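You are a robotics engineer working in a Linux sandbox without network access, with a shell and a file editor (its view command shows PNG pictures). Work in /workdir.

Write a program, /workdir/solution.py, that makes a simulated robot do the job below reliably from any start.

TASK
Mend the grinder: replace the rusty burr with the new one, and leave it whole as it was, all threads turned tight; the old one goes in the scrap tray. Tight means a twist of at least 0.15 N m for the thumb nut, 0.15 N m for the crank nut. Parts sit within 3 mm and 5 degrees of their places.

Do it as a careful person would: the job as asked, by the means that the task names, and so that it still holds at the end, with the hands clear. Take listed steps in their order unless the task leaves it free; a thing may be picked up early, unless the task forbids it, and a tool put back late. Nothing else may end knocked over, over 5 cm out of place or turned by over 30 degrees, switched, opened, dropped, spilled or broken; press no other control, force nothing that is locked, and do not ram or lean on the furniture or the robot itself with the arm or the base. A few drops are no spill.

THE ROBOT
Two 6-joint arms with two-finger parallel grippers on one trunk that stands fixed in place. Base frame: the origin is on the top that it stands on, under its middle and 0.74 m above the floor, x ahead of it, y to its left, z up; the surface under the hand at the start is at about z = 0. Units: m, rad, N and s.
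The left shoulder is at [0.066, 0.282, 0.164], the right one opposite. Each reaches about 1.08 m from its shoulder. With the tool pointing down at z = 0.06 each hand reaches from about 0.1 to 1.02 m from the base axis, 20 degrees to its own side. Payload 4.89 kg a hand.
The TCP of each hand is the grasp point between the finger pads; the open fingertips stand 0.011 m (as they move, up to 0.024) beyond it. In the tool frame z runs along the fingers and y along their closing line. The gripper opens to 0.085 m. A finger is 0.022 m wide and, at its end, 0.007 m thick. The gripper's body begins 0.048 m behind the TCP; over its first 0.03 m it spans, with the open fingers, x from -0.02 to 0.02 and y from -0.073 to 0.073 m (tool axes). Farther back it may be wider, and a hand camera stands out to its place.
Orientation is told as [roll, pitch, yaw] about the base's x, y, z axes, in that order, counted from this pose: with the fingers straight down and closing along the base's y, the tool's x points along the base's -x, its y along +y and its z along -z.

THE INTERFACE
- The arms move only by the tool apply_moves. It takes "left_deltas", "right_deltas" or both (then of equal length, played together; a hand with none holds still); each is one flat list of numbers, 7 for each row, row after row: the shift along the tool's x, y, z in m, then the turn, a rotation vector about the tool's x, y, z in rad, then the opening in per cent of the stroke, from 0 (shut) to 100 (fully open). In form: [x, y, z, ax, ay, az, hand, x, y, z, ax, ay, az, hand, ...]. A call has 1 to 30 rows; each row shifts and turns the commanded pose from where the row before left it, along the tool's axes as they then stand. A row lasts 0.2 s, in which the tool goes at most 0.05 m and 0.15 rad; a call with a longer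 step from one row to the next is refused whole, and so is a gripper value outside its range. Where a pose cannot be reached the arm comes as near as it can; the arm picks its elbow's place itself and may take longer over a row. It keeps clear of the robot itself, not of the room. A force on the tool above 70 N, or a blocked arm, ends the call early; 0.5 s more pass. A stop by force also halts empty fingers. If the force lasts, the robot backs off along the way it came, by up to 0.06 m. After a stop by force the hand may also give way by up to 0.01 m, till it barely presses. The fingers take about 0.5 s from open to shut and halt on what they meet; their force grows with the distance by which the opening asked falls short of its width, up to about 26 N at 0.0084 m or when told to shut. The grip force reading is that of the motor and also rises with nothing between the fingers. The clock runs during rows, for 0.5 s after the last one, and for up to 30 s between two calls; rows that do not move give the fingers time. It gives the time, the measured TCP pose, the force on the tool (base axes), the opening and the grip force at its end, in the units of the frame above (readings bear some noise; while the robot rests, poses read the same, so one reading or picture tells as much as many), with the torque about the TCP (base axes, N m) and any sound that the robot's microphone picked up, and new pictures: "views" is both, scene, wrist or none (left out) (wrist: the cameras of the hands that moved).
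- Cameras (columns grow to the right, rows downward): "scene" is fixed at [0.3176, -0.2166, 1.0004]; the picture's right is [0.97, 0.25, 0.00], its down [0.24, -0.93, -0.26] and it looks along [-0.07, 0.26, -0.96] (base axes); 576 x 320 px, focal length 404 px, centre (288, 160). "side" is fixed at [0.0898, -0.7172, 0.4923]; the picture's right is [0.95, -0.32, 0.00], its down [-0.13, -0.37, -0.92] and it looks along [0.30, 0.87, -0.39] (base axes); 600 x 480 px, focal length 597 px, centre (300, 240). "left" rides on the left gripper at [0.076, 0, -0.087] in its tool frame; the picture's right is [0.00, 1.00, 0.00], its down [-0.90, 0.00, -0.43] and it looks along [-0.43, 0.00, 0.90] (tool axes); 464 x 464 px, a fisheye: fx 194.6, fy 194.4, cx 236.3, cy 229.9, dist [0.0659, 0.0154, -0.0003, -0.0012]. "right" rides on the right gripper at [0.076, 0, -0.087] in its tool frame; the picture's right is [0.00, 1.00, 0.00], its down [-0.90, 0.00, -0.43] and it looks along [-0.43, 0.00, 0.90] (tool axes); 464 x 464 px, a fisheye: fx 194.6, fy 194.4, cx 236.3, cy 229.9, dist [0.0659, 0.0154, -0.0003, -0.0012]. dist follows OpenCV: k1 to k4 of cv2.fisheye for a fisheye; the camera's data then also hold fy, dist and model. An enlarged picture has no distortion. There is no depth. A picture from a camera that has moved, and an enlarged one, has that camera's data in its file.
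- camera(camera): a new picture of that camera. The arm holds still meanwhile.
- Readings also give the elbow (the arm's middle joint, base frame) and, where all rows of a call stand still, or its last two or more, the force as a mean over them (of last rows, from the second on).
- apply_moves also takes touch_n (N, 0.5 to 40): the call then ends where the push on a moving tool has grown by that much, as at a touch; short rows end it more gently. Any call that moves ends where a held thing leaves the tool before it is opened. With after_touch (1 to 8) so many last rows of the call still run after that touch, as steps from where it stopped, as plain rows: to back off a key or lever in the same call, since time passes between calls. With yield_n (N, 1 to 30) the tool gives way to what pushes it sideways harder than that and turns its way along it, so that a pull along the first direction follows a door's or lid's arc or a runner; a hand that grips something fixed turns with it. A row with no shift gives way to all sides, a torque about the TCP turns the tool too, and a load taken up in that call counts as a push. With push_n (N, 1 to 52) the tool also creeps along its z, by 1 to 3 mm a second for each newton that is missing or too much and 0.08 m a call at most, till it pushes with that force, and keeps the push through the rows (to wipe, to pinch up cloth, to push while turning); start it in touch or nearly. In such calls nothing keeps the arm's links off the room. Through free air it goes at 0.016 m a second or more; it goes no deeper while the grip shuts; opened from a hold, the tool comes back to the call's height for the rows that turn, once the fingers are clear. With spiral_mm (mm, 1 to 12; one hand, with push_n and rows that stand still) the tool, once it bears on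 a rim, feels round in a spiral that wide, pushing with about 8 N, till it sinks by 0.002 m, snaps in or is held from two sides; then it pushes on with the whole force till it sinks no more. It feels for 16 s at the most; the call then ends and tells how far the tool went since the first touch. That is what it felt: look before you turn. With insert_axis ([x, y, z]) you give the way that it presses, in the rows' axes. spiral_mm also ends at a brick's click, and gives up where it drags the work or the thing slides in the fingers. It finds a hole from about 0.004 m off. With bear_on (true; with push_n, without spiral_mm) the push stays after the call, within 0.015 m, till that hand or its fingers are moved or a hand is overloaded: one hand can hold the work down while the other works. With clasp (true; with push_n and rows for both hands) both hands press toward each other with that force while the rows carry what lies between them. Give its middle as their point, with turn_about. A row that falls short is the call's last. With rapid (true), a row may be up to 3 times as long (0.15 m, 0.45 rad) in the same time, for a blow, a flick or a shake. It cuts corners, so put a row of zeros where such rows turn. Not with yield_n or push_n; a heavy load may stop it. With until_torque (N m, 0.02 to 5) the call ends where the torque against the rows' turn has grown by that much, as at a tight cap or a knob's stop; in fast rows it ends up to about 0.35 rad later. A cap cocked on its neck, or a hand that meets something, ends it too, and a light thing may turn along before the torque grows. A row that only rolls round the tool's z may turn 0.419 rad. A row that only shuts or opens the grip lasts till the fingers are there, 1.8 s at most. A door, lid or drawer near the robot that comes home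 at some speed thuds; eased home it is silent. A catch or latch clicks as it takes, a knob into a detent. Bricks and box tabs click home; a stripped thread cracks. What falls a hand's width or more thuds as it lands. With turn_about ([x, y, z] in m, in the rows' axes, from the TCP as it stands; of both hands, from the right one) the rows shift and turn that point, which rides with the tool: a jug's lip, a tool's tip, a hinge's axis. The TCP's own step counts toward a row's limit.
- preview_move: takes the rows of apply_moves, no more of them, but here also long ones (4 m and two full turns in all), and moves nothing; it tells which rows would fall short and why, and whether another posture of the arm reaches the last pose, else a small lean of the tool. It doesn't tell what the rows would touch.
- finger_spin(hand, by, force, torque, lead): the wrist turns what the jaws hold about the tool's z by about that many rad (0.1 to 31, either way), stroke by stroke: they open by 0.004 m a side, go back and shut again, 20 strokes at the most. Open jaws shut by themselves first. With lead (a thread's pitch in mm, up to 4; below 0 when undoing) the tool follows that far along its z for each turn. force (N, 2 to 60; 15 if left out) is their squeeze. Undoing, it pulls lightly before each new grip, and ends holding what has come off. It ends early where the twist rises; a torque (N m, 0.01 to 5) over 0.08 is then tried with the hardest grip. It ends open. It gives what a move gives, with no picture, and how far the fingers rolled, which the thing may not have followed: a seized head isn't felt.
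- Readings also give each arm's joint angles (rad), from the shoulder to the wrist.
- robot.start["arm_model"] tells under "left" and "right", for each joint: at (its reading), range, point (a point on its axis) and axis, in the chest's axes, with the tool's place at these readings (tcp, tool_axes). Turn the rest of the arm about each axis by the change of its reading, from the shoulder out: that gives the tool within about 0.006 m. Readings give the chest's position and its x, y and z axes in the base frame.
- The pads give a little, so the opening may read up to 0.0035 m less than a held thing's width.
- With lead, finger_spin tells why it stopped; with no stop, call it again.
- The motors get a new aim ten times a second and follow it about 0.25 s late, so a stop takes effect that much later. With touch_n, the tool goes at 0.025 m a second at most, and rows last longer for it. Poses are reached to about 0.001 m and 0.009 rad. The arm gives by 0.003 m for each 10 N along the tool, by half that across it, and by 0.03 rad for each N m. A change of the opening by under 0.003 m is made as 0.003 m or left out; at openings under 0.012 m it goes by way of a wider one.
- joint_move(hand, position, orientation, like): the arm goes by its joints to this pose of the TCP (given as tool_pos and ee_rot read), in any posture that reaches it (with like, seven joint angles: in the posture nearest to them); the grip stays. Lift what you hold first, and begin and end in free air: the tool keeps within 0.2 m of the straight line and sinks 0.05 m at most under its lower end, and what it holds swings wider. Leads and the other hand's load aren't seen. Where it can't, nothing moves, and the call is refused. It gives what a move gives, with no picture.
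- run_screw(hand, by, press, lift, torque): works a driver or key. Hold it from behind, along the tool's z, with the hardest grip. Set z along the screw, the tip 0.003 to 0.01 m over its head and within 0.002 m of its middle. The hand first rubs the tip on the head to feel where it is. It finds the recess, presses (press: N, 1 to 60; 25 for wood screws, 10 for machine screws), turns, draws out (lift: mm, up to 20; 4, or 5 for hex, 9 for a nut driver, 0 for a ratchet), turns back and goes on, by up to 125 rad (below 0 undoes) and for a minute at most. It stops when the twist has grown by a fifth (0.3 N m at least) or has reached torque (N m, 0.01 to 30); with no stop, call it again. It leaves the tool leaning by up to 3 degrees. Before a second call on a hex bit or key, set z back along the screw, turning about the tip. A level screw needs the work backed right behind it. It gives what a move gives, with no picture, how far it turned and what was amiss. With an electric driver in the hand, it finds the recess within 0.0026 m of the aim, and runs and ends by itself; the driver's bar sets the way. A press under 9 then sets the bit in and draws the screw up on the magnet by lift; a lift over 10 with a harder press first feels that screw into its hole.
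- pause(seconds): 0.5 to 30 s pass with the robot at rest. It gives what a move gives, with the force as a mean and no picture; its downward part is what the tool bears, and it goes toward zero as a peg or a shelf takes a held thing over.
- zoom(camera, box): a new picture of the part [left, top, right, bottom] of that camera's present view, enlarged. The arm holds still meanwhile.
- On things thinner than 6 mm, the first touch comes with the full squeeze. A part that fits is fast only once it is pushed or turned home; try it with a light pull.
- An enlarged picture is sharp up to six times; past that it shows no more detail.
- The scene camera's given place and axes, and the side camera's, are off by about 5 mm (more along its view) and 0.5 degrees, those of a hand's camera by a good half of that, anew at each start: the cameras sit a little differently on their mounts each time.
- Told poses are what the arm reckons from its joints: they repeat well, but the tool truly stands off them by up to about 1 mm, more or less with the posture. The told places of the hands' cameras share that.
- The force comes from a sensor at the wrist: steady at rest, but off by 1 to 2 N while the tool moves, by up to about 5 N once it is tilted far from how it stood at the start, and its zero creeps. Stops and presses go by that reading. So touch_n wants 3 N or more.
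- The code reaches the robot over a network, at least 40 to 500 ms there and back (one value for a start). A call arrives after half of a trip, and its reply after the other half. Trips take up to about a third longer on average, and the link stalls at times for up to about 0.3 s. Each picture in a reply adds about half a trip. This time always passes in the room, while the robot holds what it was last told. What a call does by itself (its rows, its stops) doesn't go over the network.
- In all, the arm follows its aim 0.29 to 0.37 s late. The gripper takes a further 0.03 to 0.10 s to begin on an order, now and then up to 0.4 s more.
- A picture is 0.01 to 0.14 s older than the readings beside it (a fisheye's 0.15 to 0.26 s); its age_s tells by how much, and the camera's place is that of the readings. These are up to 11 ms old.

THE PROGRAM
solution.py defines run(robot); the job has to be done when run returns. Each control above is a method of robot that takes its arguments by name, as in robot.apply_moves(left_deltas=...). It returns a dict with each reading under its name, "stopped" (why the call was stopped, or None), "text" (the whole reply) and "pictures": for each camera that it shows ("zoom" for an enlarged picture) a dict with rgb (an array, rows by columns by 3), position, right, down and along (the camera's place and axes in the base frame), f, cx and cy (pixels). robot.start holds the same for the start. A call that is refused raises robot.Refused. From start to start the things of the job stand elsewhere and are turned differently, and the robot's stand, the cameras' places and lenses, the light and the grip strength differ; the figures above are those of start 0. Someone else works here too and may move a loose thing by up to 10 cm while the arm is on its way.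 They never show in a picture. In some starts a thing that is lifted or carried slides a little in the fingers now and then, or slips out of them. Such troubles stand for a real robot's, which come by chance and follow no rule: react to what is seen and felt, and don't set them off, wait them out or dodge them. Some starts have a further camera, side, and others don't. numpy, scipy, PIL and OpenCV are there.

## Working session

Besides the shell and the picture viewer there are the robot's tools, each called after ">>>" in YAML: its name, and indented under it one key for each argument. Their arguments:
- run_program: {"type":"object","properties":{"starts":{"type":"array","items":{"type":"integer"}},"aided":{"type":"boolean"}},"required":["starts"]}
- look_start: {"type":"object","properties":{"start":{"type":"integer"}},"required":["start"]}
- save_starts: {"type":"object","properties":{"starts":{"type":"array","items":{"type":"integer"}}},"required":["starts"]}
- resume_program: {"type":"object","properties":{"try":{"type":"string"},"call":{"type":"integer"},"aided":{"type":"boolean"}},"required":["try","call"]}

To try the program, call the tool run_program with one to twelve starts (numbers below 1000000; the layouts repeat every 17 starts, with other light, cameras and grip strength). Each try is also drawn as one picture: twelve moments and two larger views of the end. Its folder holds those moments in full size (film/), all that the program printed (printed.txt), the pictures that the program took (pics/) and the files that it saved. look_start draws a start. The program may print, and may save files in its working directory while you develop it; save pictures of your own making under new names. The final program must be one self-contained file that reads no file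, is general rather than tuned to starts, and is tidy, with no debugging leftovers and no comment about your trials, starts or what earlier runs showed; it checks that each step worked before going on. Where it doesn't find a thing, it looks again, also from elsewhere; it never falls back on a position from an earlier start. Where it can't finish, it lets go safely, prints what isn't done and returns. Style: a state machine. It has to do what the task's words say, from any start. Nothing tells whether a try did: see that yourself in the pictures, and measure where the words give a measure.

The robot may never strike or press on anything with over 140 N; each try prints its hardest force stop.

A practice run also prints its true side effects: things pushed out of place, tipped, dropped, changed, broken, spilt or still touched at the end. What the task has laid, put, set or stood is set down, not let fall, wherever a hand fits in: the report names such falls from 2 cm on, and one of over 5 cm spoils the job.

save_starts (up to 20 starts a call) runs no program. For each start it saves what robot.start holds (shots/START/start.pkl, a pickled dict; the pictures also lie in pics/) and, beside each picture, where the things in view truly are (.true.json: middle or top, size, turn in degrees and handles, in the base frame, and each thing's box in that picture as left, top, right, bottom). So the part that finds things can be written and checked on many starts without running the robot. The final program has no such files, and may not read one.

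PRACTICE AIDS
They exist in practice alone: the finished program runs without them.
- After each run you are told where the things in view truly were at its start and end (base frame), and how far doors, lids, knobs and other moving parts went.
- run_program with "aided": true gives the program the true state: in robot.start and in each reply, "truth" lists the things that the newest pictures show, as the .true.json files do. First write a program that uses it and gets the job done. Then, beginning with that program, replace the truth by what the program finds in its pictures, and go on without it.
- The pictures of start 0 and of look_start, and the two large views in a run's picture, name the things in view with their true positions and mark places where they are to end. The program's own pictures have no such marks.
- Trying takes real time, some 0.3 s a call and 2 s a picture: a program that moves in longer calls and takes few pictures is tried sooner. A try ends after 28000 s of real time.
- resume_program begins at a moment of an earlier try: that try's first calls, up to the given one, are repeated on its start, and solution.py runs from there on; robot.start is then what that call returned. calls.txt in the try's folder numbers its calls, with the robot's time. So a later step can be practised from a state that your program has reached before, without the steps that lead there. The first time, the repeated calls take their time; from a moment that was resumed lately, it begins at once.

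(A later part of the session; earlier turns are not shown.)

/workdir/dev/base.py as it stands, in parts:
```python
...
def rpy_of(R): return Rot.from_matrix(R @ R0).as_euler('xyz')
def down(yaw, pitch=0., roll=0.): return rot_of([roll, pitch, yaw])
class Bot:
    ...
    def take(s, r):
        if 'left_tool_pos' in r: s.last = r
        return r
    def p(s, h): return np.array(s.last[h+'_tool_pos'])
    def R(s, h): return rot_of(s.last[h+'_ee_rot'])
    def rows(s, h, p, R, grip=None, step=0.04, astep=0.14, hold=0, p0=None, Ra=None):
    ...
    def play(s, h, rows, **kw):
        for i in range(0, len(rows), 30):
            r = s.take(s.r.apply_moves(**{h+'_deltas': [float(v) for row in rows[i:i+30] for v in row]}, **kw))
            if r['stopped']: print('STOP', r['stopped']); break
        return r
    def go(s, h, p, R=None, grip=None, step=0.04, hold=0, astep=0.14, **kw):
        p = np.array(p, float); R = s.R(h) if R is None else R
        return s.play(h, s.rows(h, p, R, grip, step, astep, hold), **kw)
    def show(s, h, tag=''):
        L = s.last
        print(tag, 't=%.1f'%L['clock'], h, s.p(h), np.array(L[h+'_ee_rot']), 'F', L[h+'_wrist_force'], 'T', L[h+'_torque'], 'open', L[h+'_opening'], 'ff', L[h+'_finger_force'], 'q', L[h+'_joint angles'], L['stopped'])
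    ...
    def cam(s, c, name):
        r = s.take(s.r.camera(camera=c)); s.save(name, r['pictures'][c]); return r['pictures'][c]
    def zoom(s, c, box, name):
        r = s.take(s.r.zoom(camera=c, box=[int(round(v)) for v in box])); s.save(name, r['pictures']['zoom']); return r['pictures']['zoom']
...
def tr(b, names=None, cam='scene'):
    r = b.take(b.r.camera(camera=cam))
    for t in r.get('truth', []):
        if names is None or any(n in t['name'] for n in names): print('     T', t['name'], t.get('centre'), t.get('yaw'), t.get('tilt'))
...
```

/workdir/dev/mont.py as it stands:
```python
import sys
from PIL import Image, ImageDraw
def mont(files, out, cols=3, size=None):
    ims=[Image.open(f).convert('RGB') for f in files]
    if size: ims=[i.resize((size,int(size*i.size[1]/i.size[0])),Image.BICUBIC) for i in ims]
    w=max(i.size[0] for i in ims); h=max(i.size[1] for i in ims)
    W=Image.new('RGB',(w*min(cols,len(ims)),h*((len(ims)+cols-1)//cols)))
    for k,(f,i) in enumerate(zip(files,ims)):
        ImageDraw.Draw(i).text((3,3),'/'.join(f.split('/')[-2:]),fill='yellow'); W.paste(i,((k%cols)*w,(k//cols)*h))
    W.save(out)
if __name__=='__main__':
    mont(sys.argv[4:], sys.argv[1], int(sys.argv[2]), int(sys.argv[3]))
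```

```bash
cd /workdir; d=$(ls -d runs/* | tail -1); cd $d; cat printed.txt; python3 ../../dev/mont.py ../../tmp/a.png 3 500 s0.png s1.png s2.png w0.png w1.png
```

```text
 t=4.7 right [0.233  0.0915 0.3011] [0.  0.  0.8] F [0.4, -0.2, -0.4] T [0.03, 0.06, 0.01] open 0.0427 ff 0.1 q [0.995, 0.08, 0.0, 1.604, 1.684, 1.571, 0.195] None
 t=5.6 right [0.2327 0.0916 0.3   ] [0.002 0.004 0.799] F [0.2, -0.2, -0.3] T [0.03, 0.04, 0.01] open 0.0427 ff 0.1 q [0.993, 0.08, 0.0, 1.606, 1.684, 1.569, 0.194] None
 t=7.2 right [0.2345 0.0909 0.2218] [-0.003 -0.002  0.799] F [0.5, 0.2, 0.0] T [-0.02, 0.07, 0.01] open 0.0427 ff 0.0 q [0.993, 0.119, 0.0, 1.77, 1.89, 1.574, 0.194] None
 t=14.2 right [0.2343 0.091  0.2222] [-0.004 -0.003  1.796] F [-0.2, 0.5, 0.1] T [-0.07, -0.04, 0.01] open 0.0391 ff 0.0 q [0.991, 0.117, 0.0, 1.772, 1.894, 1.569, -0.806] None
   TXT ['fingers rolled: -0.995', 'strokes: 1'] {'stopped': None, 'fingers rolled': -0.995, 'strokes': 1}
     T grinder box [0.234, 0.092, 0.053] -80.0 0
     T grinder spindle [0.234, 0.091, 0.137] -68.0 1
     T grinder crank [0.25, 0.051, 0.207] -68.0 1
     T crank nut [0.234, 0.091, 0.205] -68.0 1
 t=20.9 right [0.2343 0.091  0.2223] [-0.005  0.     2.801] F [0.3, 0.4, 0.1] T [-0.05, 0.05, 0.01] open 0.0391 ff 0.1 q [0.991, 0.117, 0.0, 1.772, 1.894, 1.569, -1.81] None
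   TXT ['fingers rolled: -0.995', 'strokes: 1'] {'stopped': None, 'fingers rolled': -0.995, 'strokes': 1}
     T grinder box [0.234, 0.092, 0.053] -80.0 0
     T grinder spindle [0.234, 0.091, 0.137] -10.0 0
     T grinder crank [0.276, 0.083, 0.207] -10.0 0
     T crank nut [0.235, 0.091, 0.205] -10.0 0
 t=35.5 right [0.2338 0.0923 0.2223] [-0.005  0.002  2.731] F [-0.1, 0.2, -0.3] T [-0.03, -0.01, -0.01] open 0.0403 ff 0.2 q [0.993, 0.119, 0.0, 1.768, 1.894, 1.573, -1.738] None
   TXT ['fingers rolled: -0.995', 'strokes: 2'] {'stopped': None, 'fingers rolled': -0.995, 'strokes': 2}
     T grinder box [0.234, 0.092, 0.053] -80.0 0
     T grinder spindle [0.234, 0.092, 0.137] 47.0 0
     T grinder crank [0.264, 0.123, 0.207] 47.0 0
     T crank nut [0.235, 0.092, 0.205] 47.0 0
 t=49.5 right [0.2346 0.0914 0.2223] [-0.01  -0.002  2.667] F [-0.2, 0.2, -0.2] T [-0.04, -0.02, 0.0] open 0.0391 ff 0.0 q [0.99, 0.115, 0.0, 1.775, 1.901, 1.567, -1.677] None
   TXT ['fingers rolled: -0.995', 'strokes: 2'] {'stopped': None, 'fingers rolled': -0.995, 'strokes': 2}
     T grinder box [0.234, 0.092, 0.053] -80.0 0
     T grinder spindle [0.234, 0.092, 0.137] 104.0 0
     T grinder crank [0.224, 0.133, 0.207] 104.0 0
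     T crank nut [0.234, 0.092, 0.205] 104.0 0
 t=84.7 right [0.2337 0.091  0.223 ] [-0.011 -0.009  2.38 ] F [-0.3, 0.6, 0.4] T [-0.08, -0.05, -0.01] open 0.0391 ff 0.1 q [0.99, 0.112, 0.0, 1.777, 1.901, 1.564, -1.393] None
   TXT ['fingers rolled: -6.004', 'strokes: 3'] {'stopped': None, 'fingers rolled': -6.004, 'strokes': 3}
     T grinder box [0.234, 0.092, 0.053] -80.0 0
     T grinder spindle [0.234, 0.092, 0.137] 87.0 0
     T grinder crank [0.236, 0.135, 0.207] 87.0 0
     T crank nut [0.234, 0.093, 0.205] 88.0 0
```

View /workdir/tmp/a.png

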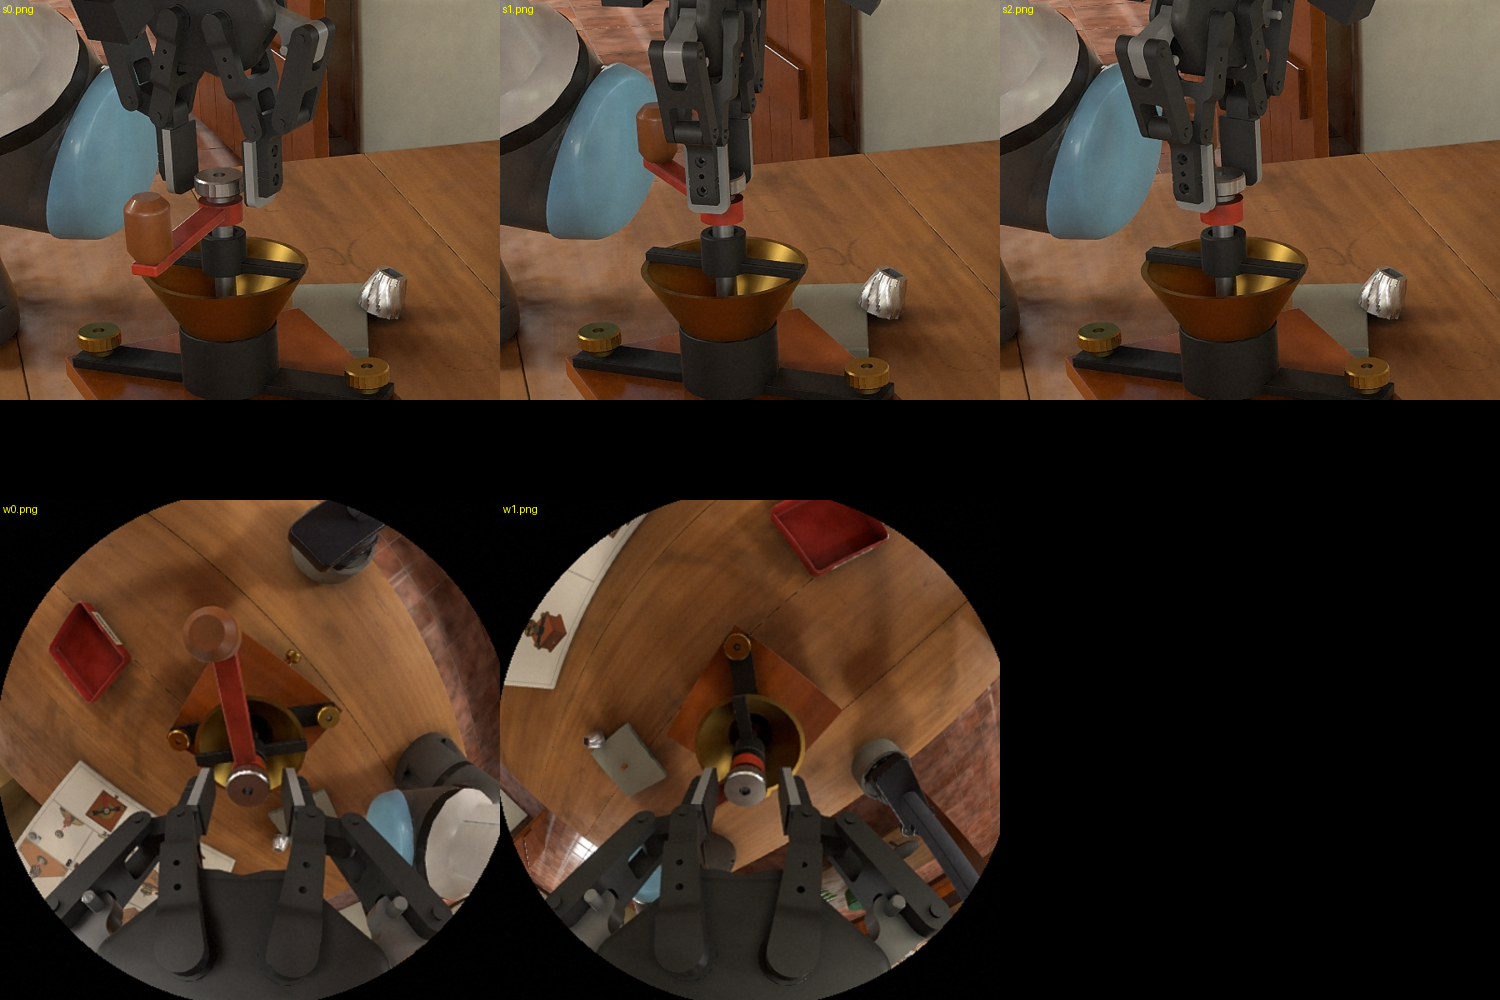

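```bash
cd /workdir; cat > dev/e3.py <<'E'
def run(robot):
    b = Bot(robot)
    h='left'
    G = np.array([0.2333,0.0912,0.3])
    def sh(tag):
        L=b.last; print(tag.ljust(10),'%.1f'%L['clock'],np.round((b.p(h)-G)*1000,1),np.array(L[h+'_ee_rot']),L[h+'_wrist_force'],L[h+'_torque'],L[h+'_opening'],L[h+'_finger_force'])
    b.go('right',[0.35,-0.35,0.35],down(0))
    b.go(h,G,down(0),grip=50); sh('arr')
    def mv(d,n=1,r=(0,0,0),**kw):
        d=b.R(h).T@np.array(d)/1000
        b.play(h,[list(d)+list(r)+[50]]*n,**kw)
    for i in range(2): mv([0,0,0]); sh('zero')
    b.take(robot.pause(seconds=1)); sh('pause')
    for i in range(6): mv([0.3,0,0]); sh('+.3x')
    for i in range(6): mv([-0.3,0,0]); sh('-.3x')
    for i in range(4): mv([0,0.5,0]); sh('+.5y')
    for i in range(4): mv([0,-0.5,0]); sh('-.5y')
    for i in range(6): mv([0,0,-2],5); sh('-10z')
    for i in range(6): mv([0,0,2],5); sh('+10z')
    for i in range(3): mv([0,0,0],3,(0,0,0.4)); sh('rot')
    for i in range(3): mv([0,0,0],3,(0,0,-0.4)); sh('rot')
    for i in range(4): b.go(h,G,down(0)); sh('fix')
    for g in (40,30,20,10,0,10,30,100):
        b.play(h,[[0]*6+[g]]); sh('g%d'%g)
E
cat dev/base.py dev/e3.py > solution.py
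```

```text
(no output)
```

>>> run_program:
  starts: [0]

```text
start 0: the program ran to its end; ended at 70 s after 55 calls; force stops 0; side effects: none; picture: runs/004_start0/film.png
truly, at the start (base frame, m): grinder box middle [0.234, 0.092, 0.053], turned -80.0 degrees; grounds box middle [0.209, 0.087, 0.035], turned -80.0 degrees; grinder spindle middle [0.234, 0.091, 0.137], turned -125.0 degrees; burr middle [0.399, 0.339, 0.02], turned -50.0 degrees; grinder hopper middle [0.234, 0.092, 0.133], turned -35.0 degrees; grinder crank middle [0.209, 0.056, 0.207], turned -125.0 degrees; thumb nut middle [0.167, 0.139, 0.101], turned -80.0 degrees; thumb nut middle [0.301, 0.045, 0.101], turned -80.0 degrees; crank nut middle [0.233, 0.091, 0.205], turned -125.0 degrees; rusty burr middle [0.234, 0.091, 0.107], turned -125.0 degrees; grinder scrap top [0.352, -0.165, 0.004], turned -99.0 degrees; grinder leaflet middle [0.642, 0.128, 0.133], turned -86.0 degrees; spares board middle [0.322, 0.34, 0.013], turned -105.0 degrees; scrap tray middle [0.352, -0.165, 0.013], turned -99.0 degrees
truly, at the end (base frame, m): grinder box middle [0.234, 0.092, 0.053], turned -80.0 degrees; grounds box middle [0.209, 0.087, 0.035], turned -80.0 degrees; grinder spindle middle [0.234, 0.091, 0.137], turned -125.0 degrees; burr middle [0.399, 0.339, 0.02], turned -50.0 degrees; grinder hopper middle [0.234, 0.092, 0.133], turned -35.0 degrees; grinder crank middle [0.209, 0.056, 0.207], turned -125.0 degrees; thumb nut middle [0.167, 0.139, 0.101], turned -80.0 degrees; thumb nut middle [0.301, 0.045, 0.101], turned -80.0 degrees; crank nut middle [0.233, 0.091, 0.205], turned -125.0 degrees; rusty burr middle [0.234, 0.091, 0.107], turned -125.0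 degrees; grinder scrap top [0.352, -0.165, 0.004], turned -99.0 degrees; scrap tray middle [0.352, -0.165, 0.013], turned -99.0 degrees; spares board middle [0.322, 0.34, 0.013], turned -105.0 degrees
 0.0427 0.2
+10z       39.6 [  0.3   0.  -50.2] [-0.002  0.    -0.002] [0.1, 0.0, 0.2] [-0.01, 0.02, 0.01] 0.0427 0.1
+10z       41.4 [  0.6  -0.1 -40.3] [-0.002  0.    -0.002] [0.5, 0.2, -0.3] [-0.02, 0.05, 0.01] 0.0432 0.0
+10z       43.1 [ -0.2  -0.2 -30.4] [-0.002  0.    -0.002] [0.3, -0.1, 0.0] [0.02, 0.06, 0.03] 0.0432 0.0
+10z       44.9 [  0.   -0.3 -20.4] [-0.002  0.    -0.002] [0.2, 0.0, -0.6] [0.01, 0.02, 0.03] 0.0432 0.0
+10z       46.6 [  0.1  -0.1 -10.5] [-0.002  0.    -0.002] [0.3, -0.2, -0.5] [0.02, 0.04, 0.01] 0.0432 0.0
+10z       48.3 [ 0.1 -0.1 -0.4] [-0.002  0.    -0.002] [0.6, -0.1, 0.0] [0.02, 0.09, 0.01] 0.0432 0.1
rot        49.7 [ 0.1 -0.1 -0.4] [-0.002 -0.002 -1.202] [1.0, -0.9, -0.4] [0.09, 0.13, 0.01] 0.0432 0.1
rot        51.1 [ 0.2 -0.2 -0.6] [-0.002 -0.002 -2.402] [0.2, -0.2, -0.2] [0.03, 0.03, 0.01] 0.0432 0.1
rot        52.5 [ 0.2 -0.2 -0.8] [-0.002 -0.002  2.681] [0.4, 0.0, 0.1] [0.0, 0.06, 0.02] 0.0432 0.1
rot        53.8 [ 0.2 -0.2  0.1] [-0.002 -0.004 -2.398] [0.2, 0.2, 0.3] [-0.03, 0.04, 0.02] 0.0432 0.0
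rot        55.1 [ 0.2 -0.1 -0.3] [ 0.     0.002 -1.201] [0.1, -0.2, -0.1] [0.02, 0.02, 0.01] 0.0432 0.0
rot        56.5 [ 0.2 -0.2 -0.4] [ 0.     0.002 -0.003] [0.8, -0.2, -0.3] [0.0, 0.11, 0.01] 0.0432 0.1
fix        57.4 [ 0.1 -0.1 -0.5] [ 0.004 -0.005  0.005] [0.4, 0.3, -0.7] [-0.06, 0.07, 0.01] 0.0432 0.2
fix        58.3 [ 0.2 -0.1  0.4] [ 0.     0.005 -0.005] [0.5, -0.3, 0.1] [0.01, 0.08, 0.03] 0.0432 0.1
fix        59.3 [-0.3  1.1  0.6] [-0.007 -0.005  0.004] [0.7, 0.0, 0.2] [-0.01, 0.09, 0.0] 0.0432 0.0
fix        60.4 [ 0.2 -0.1 -0.5] [ 0.002 -0.003  0.004] [0.1, 0.1, 0.2] [-0.02, 0.02, 0.01] 0.0427 0.0
g40        61.5 [ 0.3 -1.  -0.7] [0.    0.005 0.004] [0.2, 0.3, 0.3] [-0.06, 0.01, 0.0] 0.0341 0.1
g30        62.7 [-0.1 -0.4 -0.6] [ 0.     0.005 -0.005] [0.3, 0.2, 0.3] [-0.04, 0.03, 0.0] 0.0259 0.0
g20        63.8 [ 0.4 -1.1 -0.6] [ 0.     0.005 -0.005] [0.3, 0.1, 0.0] [-0.03, 0.04, 0.02] 0.0168 0.1
g10        65.0 [ 0.1 -0.2 -0.8] [ 0.     0.005 -0.005] [-0.2, 0.2, -0.1] [-0.03, -0.03, 0.02] 0.0079 0.0
g0         66.1 [ 0.2 -0.2 -0.8] [ 0.     0.005 -0.005] [-0.2, -0.2, -0.1] [0.03, -0.03, 0.02] 0.0 21.5
g10        67.2 [ 0.2 -0.2 -0.9] [ 0.     0.005 -0.005] [0.1, -0.2, 0.0] [0.02, 0.0, 0.01] 0.0079 0.0
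g30        68.4 [ 0.2 -0.2 -0.9] [ 0.     0.005 -0.005] [0.1, -0.1, 0.0] [-0.01, 0.02, 0.02] 0.0259 0.1
g100       69.7 [ 0.2 -0.2 -1. ] [ 0.     0.005 -0.005] [0.0, 0.1, 0.2] [-0.02, 0.0, 0.02] 0.0847 0.1
```

```bash
cd /workdir; d=$(ls -d runs/* | tail -1); cd $d; head -42 printed.txt
```

```text
arr        5.3 [-0.7  0.1 -0.4] [ 0.    -0.002 -0.002] [-0.1, -0.4, 0.1] [0.04, 0.0, 0.02] 0.0432 0.1
zero       6.2 [-0.5  0.  -0.5] [-0.002  0.    -0.002] [0.2, -0.1, 0.0] [0.01, 0.06, 0.02] 0.0432 0.0
zero       7.2 [-0.5  0.  -0.6] [-0.002  0.    -0.002] [0.3, -0.3, 0.2] [0.03, 0.06, 0.01] 0.0432 0.0
pause      8.7 [-0.5  0.  -0.6] [-0.002  0.    -0.002] [0.1, -0.4, 0.5] [0.05, 0.03, 0.02] 0.0432 0.1
+.3x       9.7 [ 0.5  0.2 -0.5] [-0.002  0.    -0.002] [0.3, -0.6, 0.2] [0.08, 0.05, 0.02] 0.0427 0.0
+.3x       10.6 [ 0.5  0.2 -0.5] [-0.002  0.    -0.002] [0.4, -0.3, 0.3] [0.03, 0.08, 0.01] 0.0427 0.1
+.3x       11.6 [ 0.5  0.2 -0.5] [-0.002  0.    -0.002] [0.2, -0.3, 0.1] [0.03, 0.04, 0.01] 0.0427 0.1
+.3x       12.5 [ 1.6 -0.5 -0.4] [-0.002  0.    -0.002] [-0.1, 0.1, 0.4] [-0.03, 0.01, 0.01] 0.0432 0.0
+.3x       13.4 [ 1.4 -0.4 -0.3] [-0.002  0.    -0.002] [0.1, 0.0, 0.0] [-0.01, 0.03, 0.02] 0.0427 0.0
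+.3x       14.4 [ 1.4 -0.4 -0.3] [-0.002  0.    -0.002] [0.0, -0.2, 0.4] [0.01, 0.01, 0.01] 0.0427 0.1
-.3x       15.3 [ 1.4 -0.4 -0.3] [-0.002  0.    -0.002] [0.2, -0.3, 0.4] [0.03, 0.04, 0.01] 0.0427 0.0
-.3x       16.2 [ 1.4 -0.4 -0.4] [-0.002  0.    -0.002] [0.0, -0.2, 0.5] [0.02, 0.0, 0.01] 0.0427 0.1
-.3x       17.2 [ 1.4 -0.4 -0.4] [-0.002  0.    -0.002] [-0.1, -0.2, 0.2] [0.01, 0.0, 0.0] 0.0427 0.2
-.3x       18.1 [ 1.4 -0.4 -0.4] [-0.002  0.    -0.002] [-0.2, -0.2, 0.4] [0.01, -0.03, 0.0] 0.0427 0.0
-.3x       19.0 [ 0.2 -0.4 -0.7] [-0.002  0.    -0.002] [-0.1, -0.1, 0.5] [-0.01, 0.01, 0.02] 0.0427 0.0
-.3x       20.0 [ 0.2 -0.4 -0.7] [-0.002  0.    -0.002] [-0.1, 0.0, 0.3] [-0.03, -0.01, 0.01] 0.0427 0.1
+.5y       20.9 [ 0.1  0.7 -0.5] [-0.002  0.    -0.002] [-0.1, 0.1, 0.1] [-0.04, 0.0, 0.01] 0.0432 0.0
+.5y       21.8 [ 0.1  0.7 -0.5] [-0.002  0.    -0.002] [0.0, 0.1, 0.1] [-0.04, 0.02, 0.01] 0.0432 0.1
+.5y       22.8 [-0.3  1.7 -0.6] [-0.002  0.    -0.002] [-0.1, 0.1, 0.4] [-0.02, -0.01, 0.01] 0.0432 0.1
+.5y       23.7 [-0.3  1.7 -0.7] [-0.002  0.    -0.002] [0.2, 0.0, 0.1] [-0.01, 0.03, 0.02] 0.0432 0.1
-.5y       24.7 [-0.3  1.7 -0.7] [-0.002  0.    -0.002] [0.1, 0.0, 0.2] [0.0, 0.01, 0.03] 0.0432 0.0
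-.5y       25.6 [-0.3  1.7 -0.7] [-0.002  0.    -0.002] [0.0, 0.2, 0.3] [-0.03, 0.0, 0.01] 0.0432 0.1
-.5y       26.5 [ 0.1  0.5 -0.7] [-0.002  0.    -0.002] [0.2, -0.3, -0.1] [0.02, 0.04, 0.03] 0.0432 0.1
-.5y       27.5 [ 0.1  0.5 -0.7] [-0.002  0.    -0.002] [-0.1, 0.0, -0.1] [0.0, 0.0, 0.03] 0.0432 0.1
-10z       29.2 [  0.3   0.2 -10.4] [-0.002  0.    -0.002] [0.7, -0.2, 0.7] [0.03, 0.1, 0.03] 0.0427 0.1
-10z       31.0 [  0.4   0.  -20.8] [-0.002  0.    -0.002] [0.5, -0.7, 0.2] [0.09, 0.07, 0.02] 0.0427 0.1
-10z       32.7 [  0.2   0.2 -30.5] [-0.002  0.    -0.002] [0.3, 0.1, 0.4] [-0.01, 0.04, 0.02] 0.0427 0.1
-10z       34.4 [  0.2   0.  -40.4] [-0.002  0.    -0.002] [0.1, 0.3, 0.5] [-0.03, 0.02, 0.03] 0.0427 0.1
-10z       36.2 [  0.3   0.2 -50.7] [-0.002  0.    -0.002] [0.3, -0.2, 0.5] [0.03, 0.06, 0.01] 0.0427 0.1
-10z       37.9 [  0.5   0.1 -60.2] [-0.002  0.    -0.002] [0.3, -0.1, 0.4] [0.02, 0.05, 0.01] 0.0427 0.2
+10z       39.6 [  0.3   0.  -50.2] [-0.002  0.    -0.002] [0.1, 0.0, 0.2] [-0.01, 0.02, 0.01] 0.0427 0.1
+10z       41.4 [  0.6  -0.1 -40.3] [-0.002  0.    -0.002] [0.5, 0.2, -0.3] [-0.02, 0.05, 0.01] 0.0432 0.0
+10z       43.1 [ -0.2  -0.2 -30.4] [-0.002  0.    -0.002] [0.3, -0.1, 0.0] [0.02, 0.06, 0.03] 0.0432 0.0
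+10z       44.9 [  0.   -0.3 -20.4] [-0.002  0.    -0.002] [0.2, 0.0, -0.6] [0.01, 0.02, 0.03] 0.0432 0.0
+10z       46.6 [  0.1  -0.1 -10.5] [-0.002  0.    -0.002] [0.3, -0.2, -0.5] [0.02, 0.04, 0.01] 0.0432 0.0
+10z       48.3 [ 0.1 -0.1 -0.4] [-0.002  0.    -0.002] [0.6, -0.1, 0.0] [0.02, 0.09, 0.01] 0.0432 0.1
rot        49.7 [ 0.1 -0.1 -0.4] [-0.002 -0.002 -1.202] [1.0, -0.9, -0.4] [0.09, 0.13, 0.01] 0.0432 0.1
rot        51.1 [ 0.2 -0.2 -0.6] [-0.002 -0.002 -2.402] [0.2, -0.2, -0.2] [0.03, 0.03, 0.01] 0.0432 0.1
rot        52.5 [ 0.2 -0.2 -0.8] [-0.002 -0.002  2.681] [0.4, 0.0, 0.1] [0.0, 0.06, 0.02] 0.0432 0.1
rot        53.8 [ 0.2 -0.2  0.1] [-0.002 -0.004 -2.398] [0.2, 0.2, 0.3] [-0.03, 0.04, 0.02] 0.0432 0.0
rot        55.1 [ 0.2 -0.1 -0.3] [ 0.     0.002 -1.201] [0.1, -0.2, -0.1] [0.02, 0.02, 0.01] 0.0432 0.0
rot        56.5 [ 0.2 -0.2 -0.4] [ 0.     0.002 -0.003] [0.8, -0.2, -0.3] [0.0, 0.11, 0.01] 0.0432 0.1
```

```bash
cd /workdir; cat > dev/base2.py <<'E'
# tracked-command version for experiments
class Bot2(Bot):
    def __init__(s, robot):
        super().__init__(robot); s.c = {}
        for h in ('left','right'): s.sync(h)
    def sync(s, h): s.c[h] = (s.p(h), s.R(h))
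    def go(s, h, p=None, R=None, grip=None, step=0.04, hold=0, astep=0.14, **kw):
        p0, Ra = s.c[h]
        p = p0 if p is None else np.array(p, float); R = Ra if R is None else R
        r = s.play(h, s.rows(h, p, R, grip, step, astep, hold, p0, Ra), **kw)
        s.c[h] = (p, R)
        if r['stopped'] or 'push_n' in kw or 'yield_n' in kw: s.sync(h)
        return r
    def by(s, h, d, **kw): return s.go(h, s.c[h][0]+np.array(d), **kw)
    def jm(s, h, p, R, **kw):
        r = s.take(s.r.joint_move(hand=h, position=[float(v) for v in p], orientation=[float(v) for v in rpy_of(R)], **kw)); s.c[h]=(np.array(p,float),R); return r
    def grip(s, h, w): return s.go(h, grip=w/0.085*100)
    def spin(s, h, a, dz=0., rate=0.4, **kw):
        n = max(1, math.ceil(abs(a)/rate)); p, R = s.c[h]
        r = s.play(h, [[0,0,dz/n,0,0,a/n,s.open[h]]]*n, **kw)
        s.c[h] = (p+R[:,2]*dz, R@Rot.from_rotvec([0,0,a]).as_matrix())
        if r['stopped'] or 'push_n' in kw or 'yield_n' in kw: s.sync(h)
        return r
    def sh(s, h, tag=''):
        L=s.last; print(tag.ljust(8),'%.1f'%L['clock'],h[0],np.round(s.p(h)*1000,1),'err',np.round((s.p(h)-s.c[h][0])*1000,1),np.array(L[h+'_ee_rot']),L[h+'_wrist_force'],L[h+'_torque'],L[h+'_opening'],L[h+'_finger_force'], 'q6',L[h+'_joint angles'][-1], L['stopped'] or '')
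def U(a): return np.array([math.cos(a), math.sin(a), 0.])
def Z(z): return np.array([0,0,z])
rad=math.radians
E
cat > dev/e4.py <<'E'
def run(robot):
    t0=time.time()
    b = Bot2(robot); h='left'; g='right'
    G = np.array([0.2333,0.0912,0.]); psi=rad(-55)
    b.jm(g,G+U(psi)*0.2+Z(0.27),down(psi+math.pi,rad(-65))); b.show(g); b.sh(g)
    b.jm(h,G+Z(0.28),down(rad(-70))); b.show(h); b.sh(h)
    b.go(h,G+Z(0.2225),grip=50,step=0.02); b.sh(h)
    b.grip(h,0); b.sh(h,'grip')
    b.spin(h,-rad(70),rate=0.2); b.sh(h,'turn'); tr(b,['crank'],'side')
    b.go(g,G+U(psi)*0.13+Z(0.225),grip=60); b.go(g,G+U(psi)*0.088+Z(0.216),step=0.015); b.sh(g)
    b.grip(g,0); b.sh(g,'knob'); b.grip(g,b.last['right_opening']+0.005); b.sh(g)
    b.zoom('side',[100,80,380,330],'s0'); b.cam('right','r0')
    b.grip(h,0.037)
    b.spin(h,2.2)
    for i in range(6):
        b.grip(h,0); b.sh(h,'grip')
        if i==0:
            for k in range(6): b.spin(h,-0.05); b.sh(h,'  small'); 
            b.sh(g)
            b.spin(h,-2.7,-0.0005)
        else: b.spin(h,-3.0,-0.0005)
        b.sh(h,'turned')
        b.grip(h,0.037); b.spin(h,3.0); tr(b,['crank'],'side')
    b.zoom('side',[170,160,270,240],'s1')
    print(time.time()-t0)
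E
cat dev/base.py dev/base2.py dev/e4.py > solution.py
```

```text
(no output)
```

>>> run_program:
  starts: [0]
  aided: true

```text
start 0: the program ran to its end; ended at 70 s after 51 calls; force stops 0; side effects: grinder crank is still touched; picture: runs/005_start0/film.png
truly, at the start (base frame, m): grinder box middle [0.234, 0.092, 0.053], turned -80.0 degrees; grounds box middle [0.209, 0.087, 0.035], turned -80.0 degrees; grinder spindle middle [0.234, 0.091, 0.137], turned -125.0 degrees; burr middle [0.399, 0.339, 0.02], turned -50.0 degrees; grinder hopper middle [0.234, 0.092, 0.133], turned -35.0 degrees; grinder crank middle [0.209, 0.056, 0.207], turned -125.0 degrees; thumb nut middle [0.167, 0.139, 0.101], turned -80.0 degrees; thumb nut middle [0.301, 0.045, 0.101], turned -80.0 degrees; crank nut middle [0.233, 0.091, 0.205], turned -125.0 degrees; rusty burr middle [0.234, 0.091, 0.107], turned -125.0 degrees; grinder scrap top [0.352, -0.165, 0.004], turned -99.0 degrees; grinder leaflet middle [0.642, 0.128, 0.133], turned -86.0 degrees; spares board middle [0.322, 0.34, 0.013], turned -105.0 degrees; scrap tray middle [0.352, -0.165, 0.013], turned -99.0 degrees
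truly, at the end (base frame, m): grinder box middle [0.234, 0.092, 0.053], turned -80.0 degrees; grounds box middle [0.209, 0.087, 0.035], turned -80.0 degrees; grinder spindle middle [0.234, 0.092, 0.137], turned -54.0 degrees; burr middle [0.399, 0.339, 0.02], turned -50.0 degrees; grinder hopper middle [0.234, 0.092, 0.133], turned -35.0 degrees; grinder crank middle [0.26, 0.056, 0.205], turned -54.0 degrees; thumb nut middle [0.167, 0.139, 0.101], turned -80.0 degrees; thumb nut middle [0.301, 0.045, 0.101], turned -80.0 degrees; crank nut middle [0.235, 0.091, 0.207], turned -106.0 degrees; rusty burr middle [0.234, 0.092, 0.107], turned -54.0 degrees; grinder scrap top [0.352, -0.165, 0.004], turned -99.0 degrees; scrap tray middle [0.352, -0.165, 0.013], turned -99.0 degrees; spares board middle [0.322, 0.34, 0.013], turned -105.0 degrees; grinder leaflet middle [0.642, 0.128, 0.133], turned -86.0 degrees
22.7] err [-0.1  0.2  0.2] [ 0.     0.002 -1.953] [0.4, -0.1, 0.2] [-0.01, 0.08, -0.07] 0.0264 25.9 q6 -1.234 
  small  28.4 l [233.1  91.3 222.7] err [-0.2  0.1  0.2] [ 0.     0.002 -1.899] [0.4, -0.1, -0.3] [0.02, 0.06, -0.05] 0.0264 25.9 q6 -1.182 
         28.4 r [283.6  19.1 216.5] err [-0.2 -0.   0.5] [-0.001 -1.131  2.182] [-1.8, -2.2, 4.2] [-0.35, -0.54, -0.39] 0.0276 0.7 q6 -2.171 
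turned   30.7 l [233.   90.9 223.2] err [-0.3 -0.3  0.2] [0.    0.    0.796] [0.4, -0.7, 0.5] [0.05, 0.06, 0.0] 0.0264 25.7 q6 1.515 
     T grinder crank [0.259, 0.056, 0.206] -54.0 3
     T crank nut [0.234, 0.091, 0.205] 117.0 1
grip     35.4 l [233.   90.8 223.1] err [-0.3 -0.4  0.1] [-0.002 -0.002 -2.201] [0.3, 0.0, 0.7] [0.05, 0.08, 0.02] 0.0269 25.3 q6 -1.485 
turned   37.8 l [233.1  90.9 223.5] err [-0.2 -0.3  0. ] [ 0.002 -0.004  0.801] [0.4, 0.0, -0.1] [-0.02, 0.01, -0.01] 0.0269 26.5 q6 1.52 
     T grinder crank [0.259, 0.056, 0.205] -54.0 4
     T crank nut [0.234, 0.091, 0.205] -72.0 0
grip     42.5 l [233.3  90.6 223.9] err [ 0.  -0.6  0.4] [ 0.    -0.002 -2.201] [0.2, 0.2, 0.8] [0.01, 0.09, -0.01] 0.0269 25.6 q6 -1.484 
turned   44.8 l [233.2  90.7 224.4] err [-0.1 -0.5  0.4] [ 0.002 -0.003  0.801] [0.2, -0.1, 0.4] [-0.02, 0.06, 0.01] 0.0269 25.7 q6 1.52 
     T grinder crank [0.259, 0.056, 0.205] -54.0 5
     T crank nut [0.234, 0.092, 0.206] 99.0 0
grip     49.5 l [233.2  90.7 224.6] err [-0.1 -0.5  0.6] [ 0.    -0.002 -2.203] [0.3, -0.3, 0.0] [0.02, 0.03, 0.03] 0.0259 25.8 q6 -1.485 
turned   51.9 l [233.7  91.3 225.2] err [0.4 0.1 0.7] [ 0.003 -0.002  0.799] [0.0, 0.1, 0.5] [0.05, 0.02, 0.0] 0.0259 26.1 q6 1.518 
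     T grinder crank [0.259, 0.056, 0.205] -54.0 5
     T crank nut [0.234, 0.092, 0.206] -89.0 0
grip     56.6 l [233.7  91.3 225.7] err [0.4 0.1 1.2] [ 0.     0.    -2.201] [0.5, -0.1, 0.9] [-0.02, 0.03, 0.01] 0.0269 25.3 q6 -1.485 
turned   58.9 l [233.4  91.2 226. ] err [0.1 0.  1. ] [0.004 0.002 0.798] [0.2, -0.2, 0.4] [0.03, 0.01, -0.01] 0.0269 25.6 q6 1.513 
     T grinder crank [0.259, 0.056, 0.205] -54.0 5
     T crank nut [0.234, 0.091, 0.207] 82.0 0
grip     63.6 l [233.5  91.1 226. ] err [ 0.2 -0.1  1. ] [ 0.003 -0.002 -2.199] [0.4, -0.4, 0.4] [0.04, 0.05, 0.02] 0.0269 25.2 q6 -1.484 
turned   66.0 l [233.3  91.3 226.4] err [0.  0.1 0.9] [0.004 0.    0.796] [0.3, -0.4, -0.2] [0.03, 0.07, 0.0] 0.0269 26.0 q6 1.513 
     T grinder crank [0.26, 0.056, 0.205] -54.0 5
     T crank nut [0.235, 0.091, 0.207] -106.0 0
134.25231170654297
```

```bash
cd /workdir; d=$(ls -d runs/* | tail -1); cd $d; head -24 printed.txt; python3 ../../dev/mont.py ../../tmp/a.png 3 500 s0.png s1.png r0.png
```

```text
 t=4.3 right [ 0.3477 -0.0729  0.2698] [-0.003 -1.132  2.182] F [-2.4, -1.6, 4.6] T [-0.41, -0.53, -0.29] open 0.0852 ff 0.2 q [0.08, -0.019, 0.0, 1.963, 1.122, 0.674, -2.515] None
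         4.3 r [347.7 -72.9 269.8] err [-0.3 -0.3 -0.2] [-0.003 -1.132  2.182] [-2.4, -1.6, 4.6] [-0.41, -0.53, -0.29] 0.0852 0.2 q6 -2.515 
 t=6.0 left [0.2331 0.091  0.2797] [ 0.007  0.003 -1.22 ] F [0.3, -0.2, -0.2] T [0.03, 0.04, 0.03] open 0.0852 ff 0.1 q [0.723, -0.342, 0.0, 2.021, 1.681, 1.578, -0.497] None
         6.0 l [233.1  91.  279.7] err [-0.2 -0.2 -0.3] [ 0.007  0.003 -1.22 ] [0.3, -0.2, -0.2] [0.03, 0.04, 0.03] 0.0852 0.1 q6 -0.497 
         8.1 l [233.5  90.9 222.7] err [ 0.2 -0.3  0.2] [ 0.002  0.    -1.222] [-0.3, -0.1, 0.2] [0.01, -0.03, 0.01] 0.0427 0.0 q6 -0.503 
grip     9.9 l [233.5  91.1 222.9] err [ 0.2 -0.1  0.4] [ 0.003  0.    -1.222] [-0.3, 0.0, 0.5] [0.02, 0.02, 0.0] 0.0269 25.6 q6 -0.503 
turn     12.0 l [233.5  90.7 222.9] err [ 0.2 -0.5  0.4] [0.002 0.    0.   ] [0.5, -0.4, 0.2] [0.02, 0.06, 0.01] 0.0269 26.0 q6 0.719 
     T grinder crank [0.258, 0.056, 0.207] -55.0 0
     T crank nut [0.234, 0.091, 0.205] -55.0 0
         14.8 r [283.2  19.2 216.5] err [-0.6  0.1  0.5] [ 0.    -1.131  2.18 ] [-2.7, -2.1, 4.3] [-0.35, -0.52, -0.36] 0.0511 0.1 q6 -2.171 
knob     16.6 r [283.2  19.  216.6] err [-0.6 -0.1  0.6] [-0.002 -1.131  2.182] [-3.1, -2.1, 4.8] [-0.33, -0.58, -0.26] 0.0223 25.8 q6 -2.173 
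         17.7 r [283.2  19.  216.6] err [-0.6 -0.1  0.6] [-0.002 -1.131  2.182] [-2.7, -2.3, 4.3] [-0.36, -0.53, -0.36] 0.0271 0.0 q6 -2.173 
grip     22.8 l [233.4  91.6 222.6] err [0.1 0.4 0.1] [ 0.002 -0.002 -2.204] [0.6, -0.5, 1.3] [0.05, 0.08, 0.01] 0.0264 25.9 q6 -1.489 
  small  23.7 l [233.3  91.7 222.6] err [0.  0.5 0.1] [ 0.     0.    -2.152] [0.5, -0.1, 0.6] [0.06, 0.11, -0.02] 0.0264 25.7 q6 -1.436 
  small  24.7 l [233.3  91.6 222.6] err [0.  0.4 0.1] [ 0.     0.    -2.103] [0.4, 0.1, 0.4] [-0.03, 0.07, -0.05] 0.0264 25.7 q6 -1.386 
  small  25.6 l [233.2  91.5 222.7] err [-0.1  0.3  0.2] [ 0.     0.    -2.056] [-0.2, -0.3, 0.3] [-0.03, 0.02, -0.12] 0.0264 25.7 q6 -1.339 
  small  26.5 l [233.2  91.4 222.7] err [-0.1  0.2  0.2] [ 0.     0.    -2.006] [-0.1, -0.2, 0.2] [-0.02, 0.02, -0.1] 0.0264 26.3 q6 -1.288 
  small  27.5 l [233.2  91.4 222.7] err [-0.1  0.2  0.2] [ 0.     0.002 -1.953] [0.4, -0.1, 0.2] [-0.01, 0.08, -0.07] 0.0264 25.9 q6 -1.234 
  small  28.4 l [233.1  91.3 222.7] err [-0.2  0.1  0.2] [ 0.     0.002 -1.899] [0.4, -0.1, -0.3] [0.02, 0.06, -0.05] 0.0264 25.9 q6 -1.182 
         28.4 r [283.6  19.1 216.5] err [-0.2 -0.   0.5] [-0.001 -1.131  2.182] [-1.8, -2.2, 4.2] [-0.35, -0.54, -0.39] 0.0276 0.7 q6 -2.171 
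turned   30.7 l [233.   90.9 223.2] err [-0.3 -0.3  0.2] [0.    0.    0.796] [0.4, -0.7, 0.5] [0.05, 0.06, 0.0] 0.0264 25.7 q6 1.515 
     T grinder crank [0.259, 0.056, 0.206] -54.0 3
     T crank nut [0.234, 0.091, 0.205] 117.0 1
grip     35.4 l [233.   90.8 223.1] err [-0.3 -0.4  0.1] [-0.002 -0.002 -2.201] [0.3, 0.0, 0.7] [0.05, 0.08, 0.02] 0.0269 25.3 q6 -1.485 
```

View /workdir/tmp/a.png

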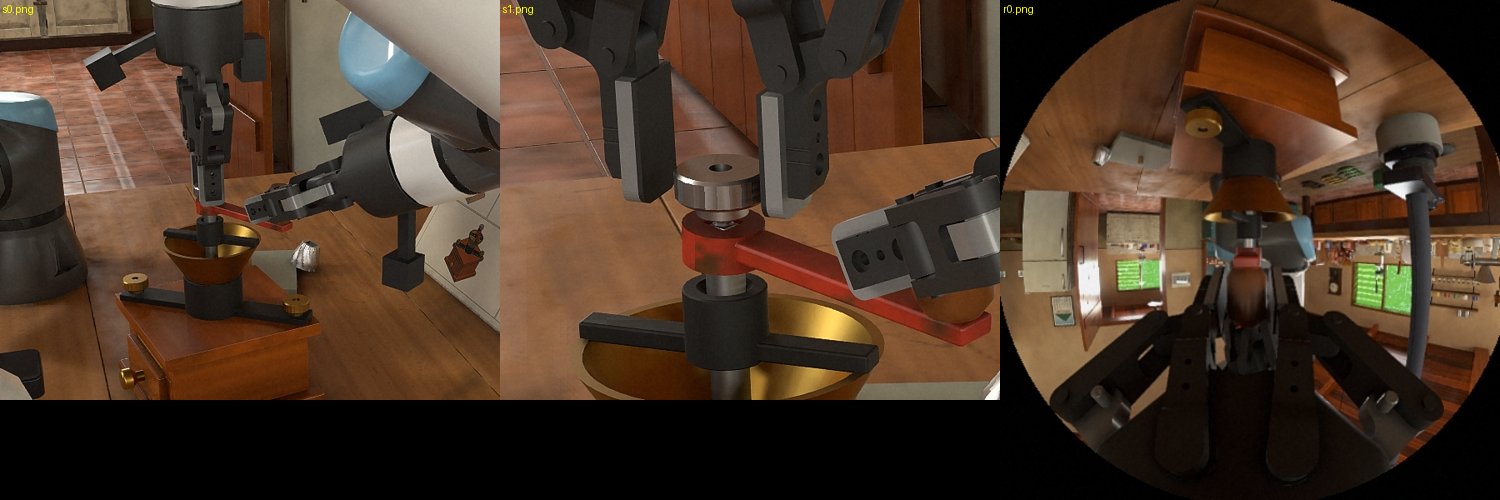

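```bash
cd /workdir; cat > dev/e5.py <<'E'
def run(robot):
    t0=time.time()
    b = Bot2(robot); h='left'; g='right'
    G = np.array([0.2333,0.0912,0.]); 
    try: print(open('/workdir/dev/mont.py').read()[:10])
    except Exception as e: print(e)
    q6=b.last['left_joint angles'][-1]
    b.spin(h,q6+2.8); b.sh(h); print(time.time()-t0)
    for i in range(10):
        b.grip(h,0); b.spin(h,-5.6,-0.0009); b.sh(h,'turned')
        b.by(h,Z(0.004),step=0.002,hold=3); b.sh(h,' pull')
        free=abs(b.last['left_wrist_force'][2])<1.2
        if free: break
        b.by(h,Z(-0.004))
        b.grip(h,0.035)
        try: b.spin(h,5.6,rate=1.2,rapid=True)
        except robot.Refused as e: print(e); b.spin(h,5.6,rate=0.41)
        b.sh(h,' back'); print(time.time()-t0)
    b.zoom('side',[170,160,270,240],'s1'); tr(b,['crank','spindle'],'side')
    b.by(h,Z(0.02)); b.sh(h); b.zoom('side',[170,160,270,240],'s2')
    print(time.time()-t0)
E
cat dev/base.py dev/base2.py dev/e5.py > solution.py
```

```text
(no output)
```

>>> resume_program:
  try: "005_start0"
  call: 49
  aided: true

```text
start 0: the program ran to its end; ended at 116 s after 29 calls; force stops 0; side effects: grinder crank is still touched; grinder top nut is still touched; picture: runs/006_start0/film.png
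truly, at the start (base frame, m): grinder box middle [0.234, 0.092, 0.053], turned -80.0 degrees; grounds box middle [0.209, 0.087, 0.035], turned -80.0 degrees; grinder spindle middle [0.234, 0.091, 0.137], turned -125.0 degrees; burr middle [0.399, 0.339, 0.02], turned -50.0 degrees; grinder hopper middle [0.234, 0.092, 0.133], turned -35.0 degrees; grinder crank middle [0.209, 0.056, 0.207], turned -125.0 degrees; thumb nut middle [0.167, 0.139, 0.101], turned -80.0 degrees; thumb nut middle [0.301, 0.045, 0.101], turned -80.0 degrees; crank nut middle [0.233, 0.091, 0.205], turned -125.0 degrees; rusty burr middle [0.234, 0.091, 0.107], turned -125.0 degrees; grinder scrap top [0.352, -0.165, 0.004], turned -99.0 degrees; grinder leaflet middle [0.642, 0.128, 0.133], turned -86.0 degrees; spares board middle [0.322, 0.34, 0.013], turned -105.0 degrees; scrap tray middle [0.352, -0.165, 0.013], turned -99.0 degrees
truly, at the end (base frame, m): grinder box middle [0.234, 0.092, 0.053], turned -80.0 degrees; grounds box middle [0.209, 0.087, 0.035], turned -80.0 degrees; grinder spindle middle [0.234, 0.091, 0.137], turned -54.0 degrees; burr middle [0.399, 0.339, 0.02], turned -50.0 degrees; grinder hopper middle [0.234, 0.092, 0.133], turned -35.0 degrees; grinder crank middle [0.26, 0.055, 0.204], turned -54.0 degrees; thumb nut middle [0.167, 0.139, 0.101], turned -80.0 degrees; thumb nut middle [0.301, 0.045, 0.101], turned -80.0 degrees; crank nut middle [0.235, 0.091, 0.235], turned 96.0 degrees; rusty burr middle [0.234, 0.092, 0.107], turned -53.0 degrees; grinder scrap top [0.352, -0.165, 0.004], turned -99.0 degrees; scrap tray middle [0.352, -0.165, 0.013], turned -99.0 degrees; spares board middle [0.322, 0.34, 0.013], turned -105.0 degrees; grinder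 leaflet middle [0.642, 0.128, 0.133], turned -86.0 degrees
import sys
         71.0 l [233.2  91.2 227. ] err [ 0.   0.  -0.1] [-0.002  0.     2.765] [0.7, -0.3, 0.0] [0.02, 0.1, 0.01] 0.0367 0.0 q6 -2.801 
3.26802134513855
turned   75.7 l [233.4  91.4 228.3] err [0.2 0.2 0.3] [0.    0.    2.086] [0.5, -0.4, 0.6] [0.06, 0.08, -0.01] 0.0269 26.2 q6 2.801 
 pull    77.6 l [233.2  91.5 231.1] err [-0.   0.3 -0.9] [0.    0.    2.086] [0.5, -0.2, -4.2] [-0.02, 0.02, 0.03] 0.0269 25.7 q6 2.801 
row 1 steps farther than a row can; nothing moved
 back    83.3 l [233.3  91.1 227.9] err [ 0.1 -0.1 -0.1] [0.    0.    2.763] [0.6, 0.0, 0.4] [-0.03, 0.07, 0.02] 0.036 0.0 q6 -2.803 
33.41082310676575
turned   88.0 l [233.6  91.2 229. ] err [0.4 0.  0.1] [ 0.002 -0.002  2.084] [0.0, 0.1, -0.3] [-0.04, -0.01, 0.0] 0.0269 26.0 q6 2.798 
 pull    89.9 l [233.6  91.2 232.3] err [ 0.4  0.  -0.6] [ 0.004 -0.002  2.084] [0.6, 0.2, -4.0] [-0.06, 0.04, 0.02] 0.0269 25.5 q6 2.798 
row 1 steps farther than a row can; nothing moved
 back    95.6 l [233.2  91.2 229.5] err [-0.   0.   0.6] [-0.002  0.002  2.765] [0.4, 0.0, 0.2] [-0.01, 0.04, 0.02] 0.036 0.2 q6 -2.801 
58.44163131713867
turned   100.3 l [233.5  91.2 230.4] err [0.3 0.  0.6] [0.001 0.    2.084] [0.2, -0.4, -1.1] [0.05, 0.0, -0.01] 0.0259 25.8 q6 2.8 
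 pull    102.2 l [233.7  91.2 233.6] err [ 0.5  0.  -0.2] [0.003 0.    2.084] [0.7, -0.2, -4.3] [-0.01, 0.03, -0.01] 0.0259 25.9 q6 2.8 
row 1 steps farther than a row can; nothing moved
 back    107.9 l [233.5  91.  230.7] err [ 0.3 -0.2  0.9] [ 0.    -0.004  2.766] [0.3, 0.2, 0.2] [-0.04, 0.04, 0.03] 0.0353 0.1 q6 -2.801 
82.78684067726135
turned   112.5 l [233.9  91.  232.7] err [ 0.7 -0.2  2. ] [0.001 0.002 2.08 ] [0.4, 0.2, 0.3] [-0.05, 0.05, 0.03] 0.0269 26.2 q6 2.794 
 pull    114.5 l [234.   91.1 236.4] err [ 0.8 -0.1  1.7] [0.001 0.    2.08 ] [0.3, 0.2, -0.5] [-0.05, 0.04, 0.01] 0.0269 26.0 q6 2.794 
     T grinder spindle [0.234, 0.091, 0.137] -54.0 1
     T grinder crank [0.26, 0.055, 0.204] -54.0 5
     T crank nut [0.235, 0.091, 0.216] 96.0 0
         115.8 l [233.8  91.1 256.1] err [ 0.6 -0.1  1.4] [0.001 0.002 2.08 ] [0.6, 0.0, -1.0] [-0.01, 0.09, 0.01] 0.0269 25.8 q6 2.794 
103.22874569892883
```

```bash
cd /workdir; d=$(ls -d runs/* | tail -1); cd $d; head -8 printed.txt; python3 ../../dev/mont.py ../../tmp/a.png 3 500 s1.png s2.png
```

```text
import sys
         71.0 l [233.2  91.2 227. ] err [ 0.   0.  -0.1] [-0.002  0.     2.765] [0.7, -0.3, 0.0] [0.02, 0.1, 0.01] 0.0367 0.0 q6 -2.801 
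3.26802134513855
turned   75.7 l [233.4  91.4 228.3] err [0.2 0.2 0.3] [0.    0.    2.086] [0.5, -0.4, 0.6] [0.06, 0.08, -0.01] 0.0269 26.2 q6 2.801 
 pull    77.6 l [233.2  91.5 231.1] err [-0.   0.3 -0.9] [0.    0.    2.086] [0.5, -0.2, -4.2] [-0.02, 0.02, 0.03] 0.0269 25.7 q6 2.801 
row 1 steps farther than a row can; nothing moved
 back    83.3 l [233.3  91.1 227.9] err [ 0.1 -0.1 -0.1] [0.    0.    2.763] [0.6, 0.0, 0.4] [-0.03, 0.07, 0.02] 0.036 0.0 q6 -2.803 
33.41082310676575
```

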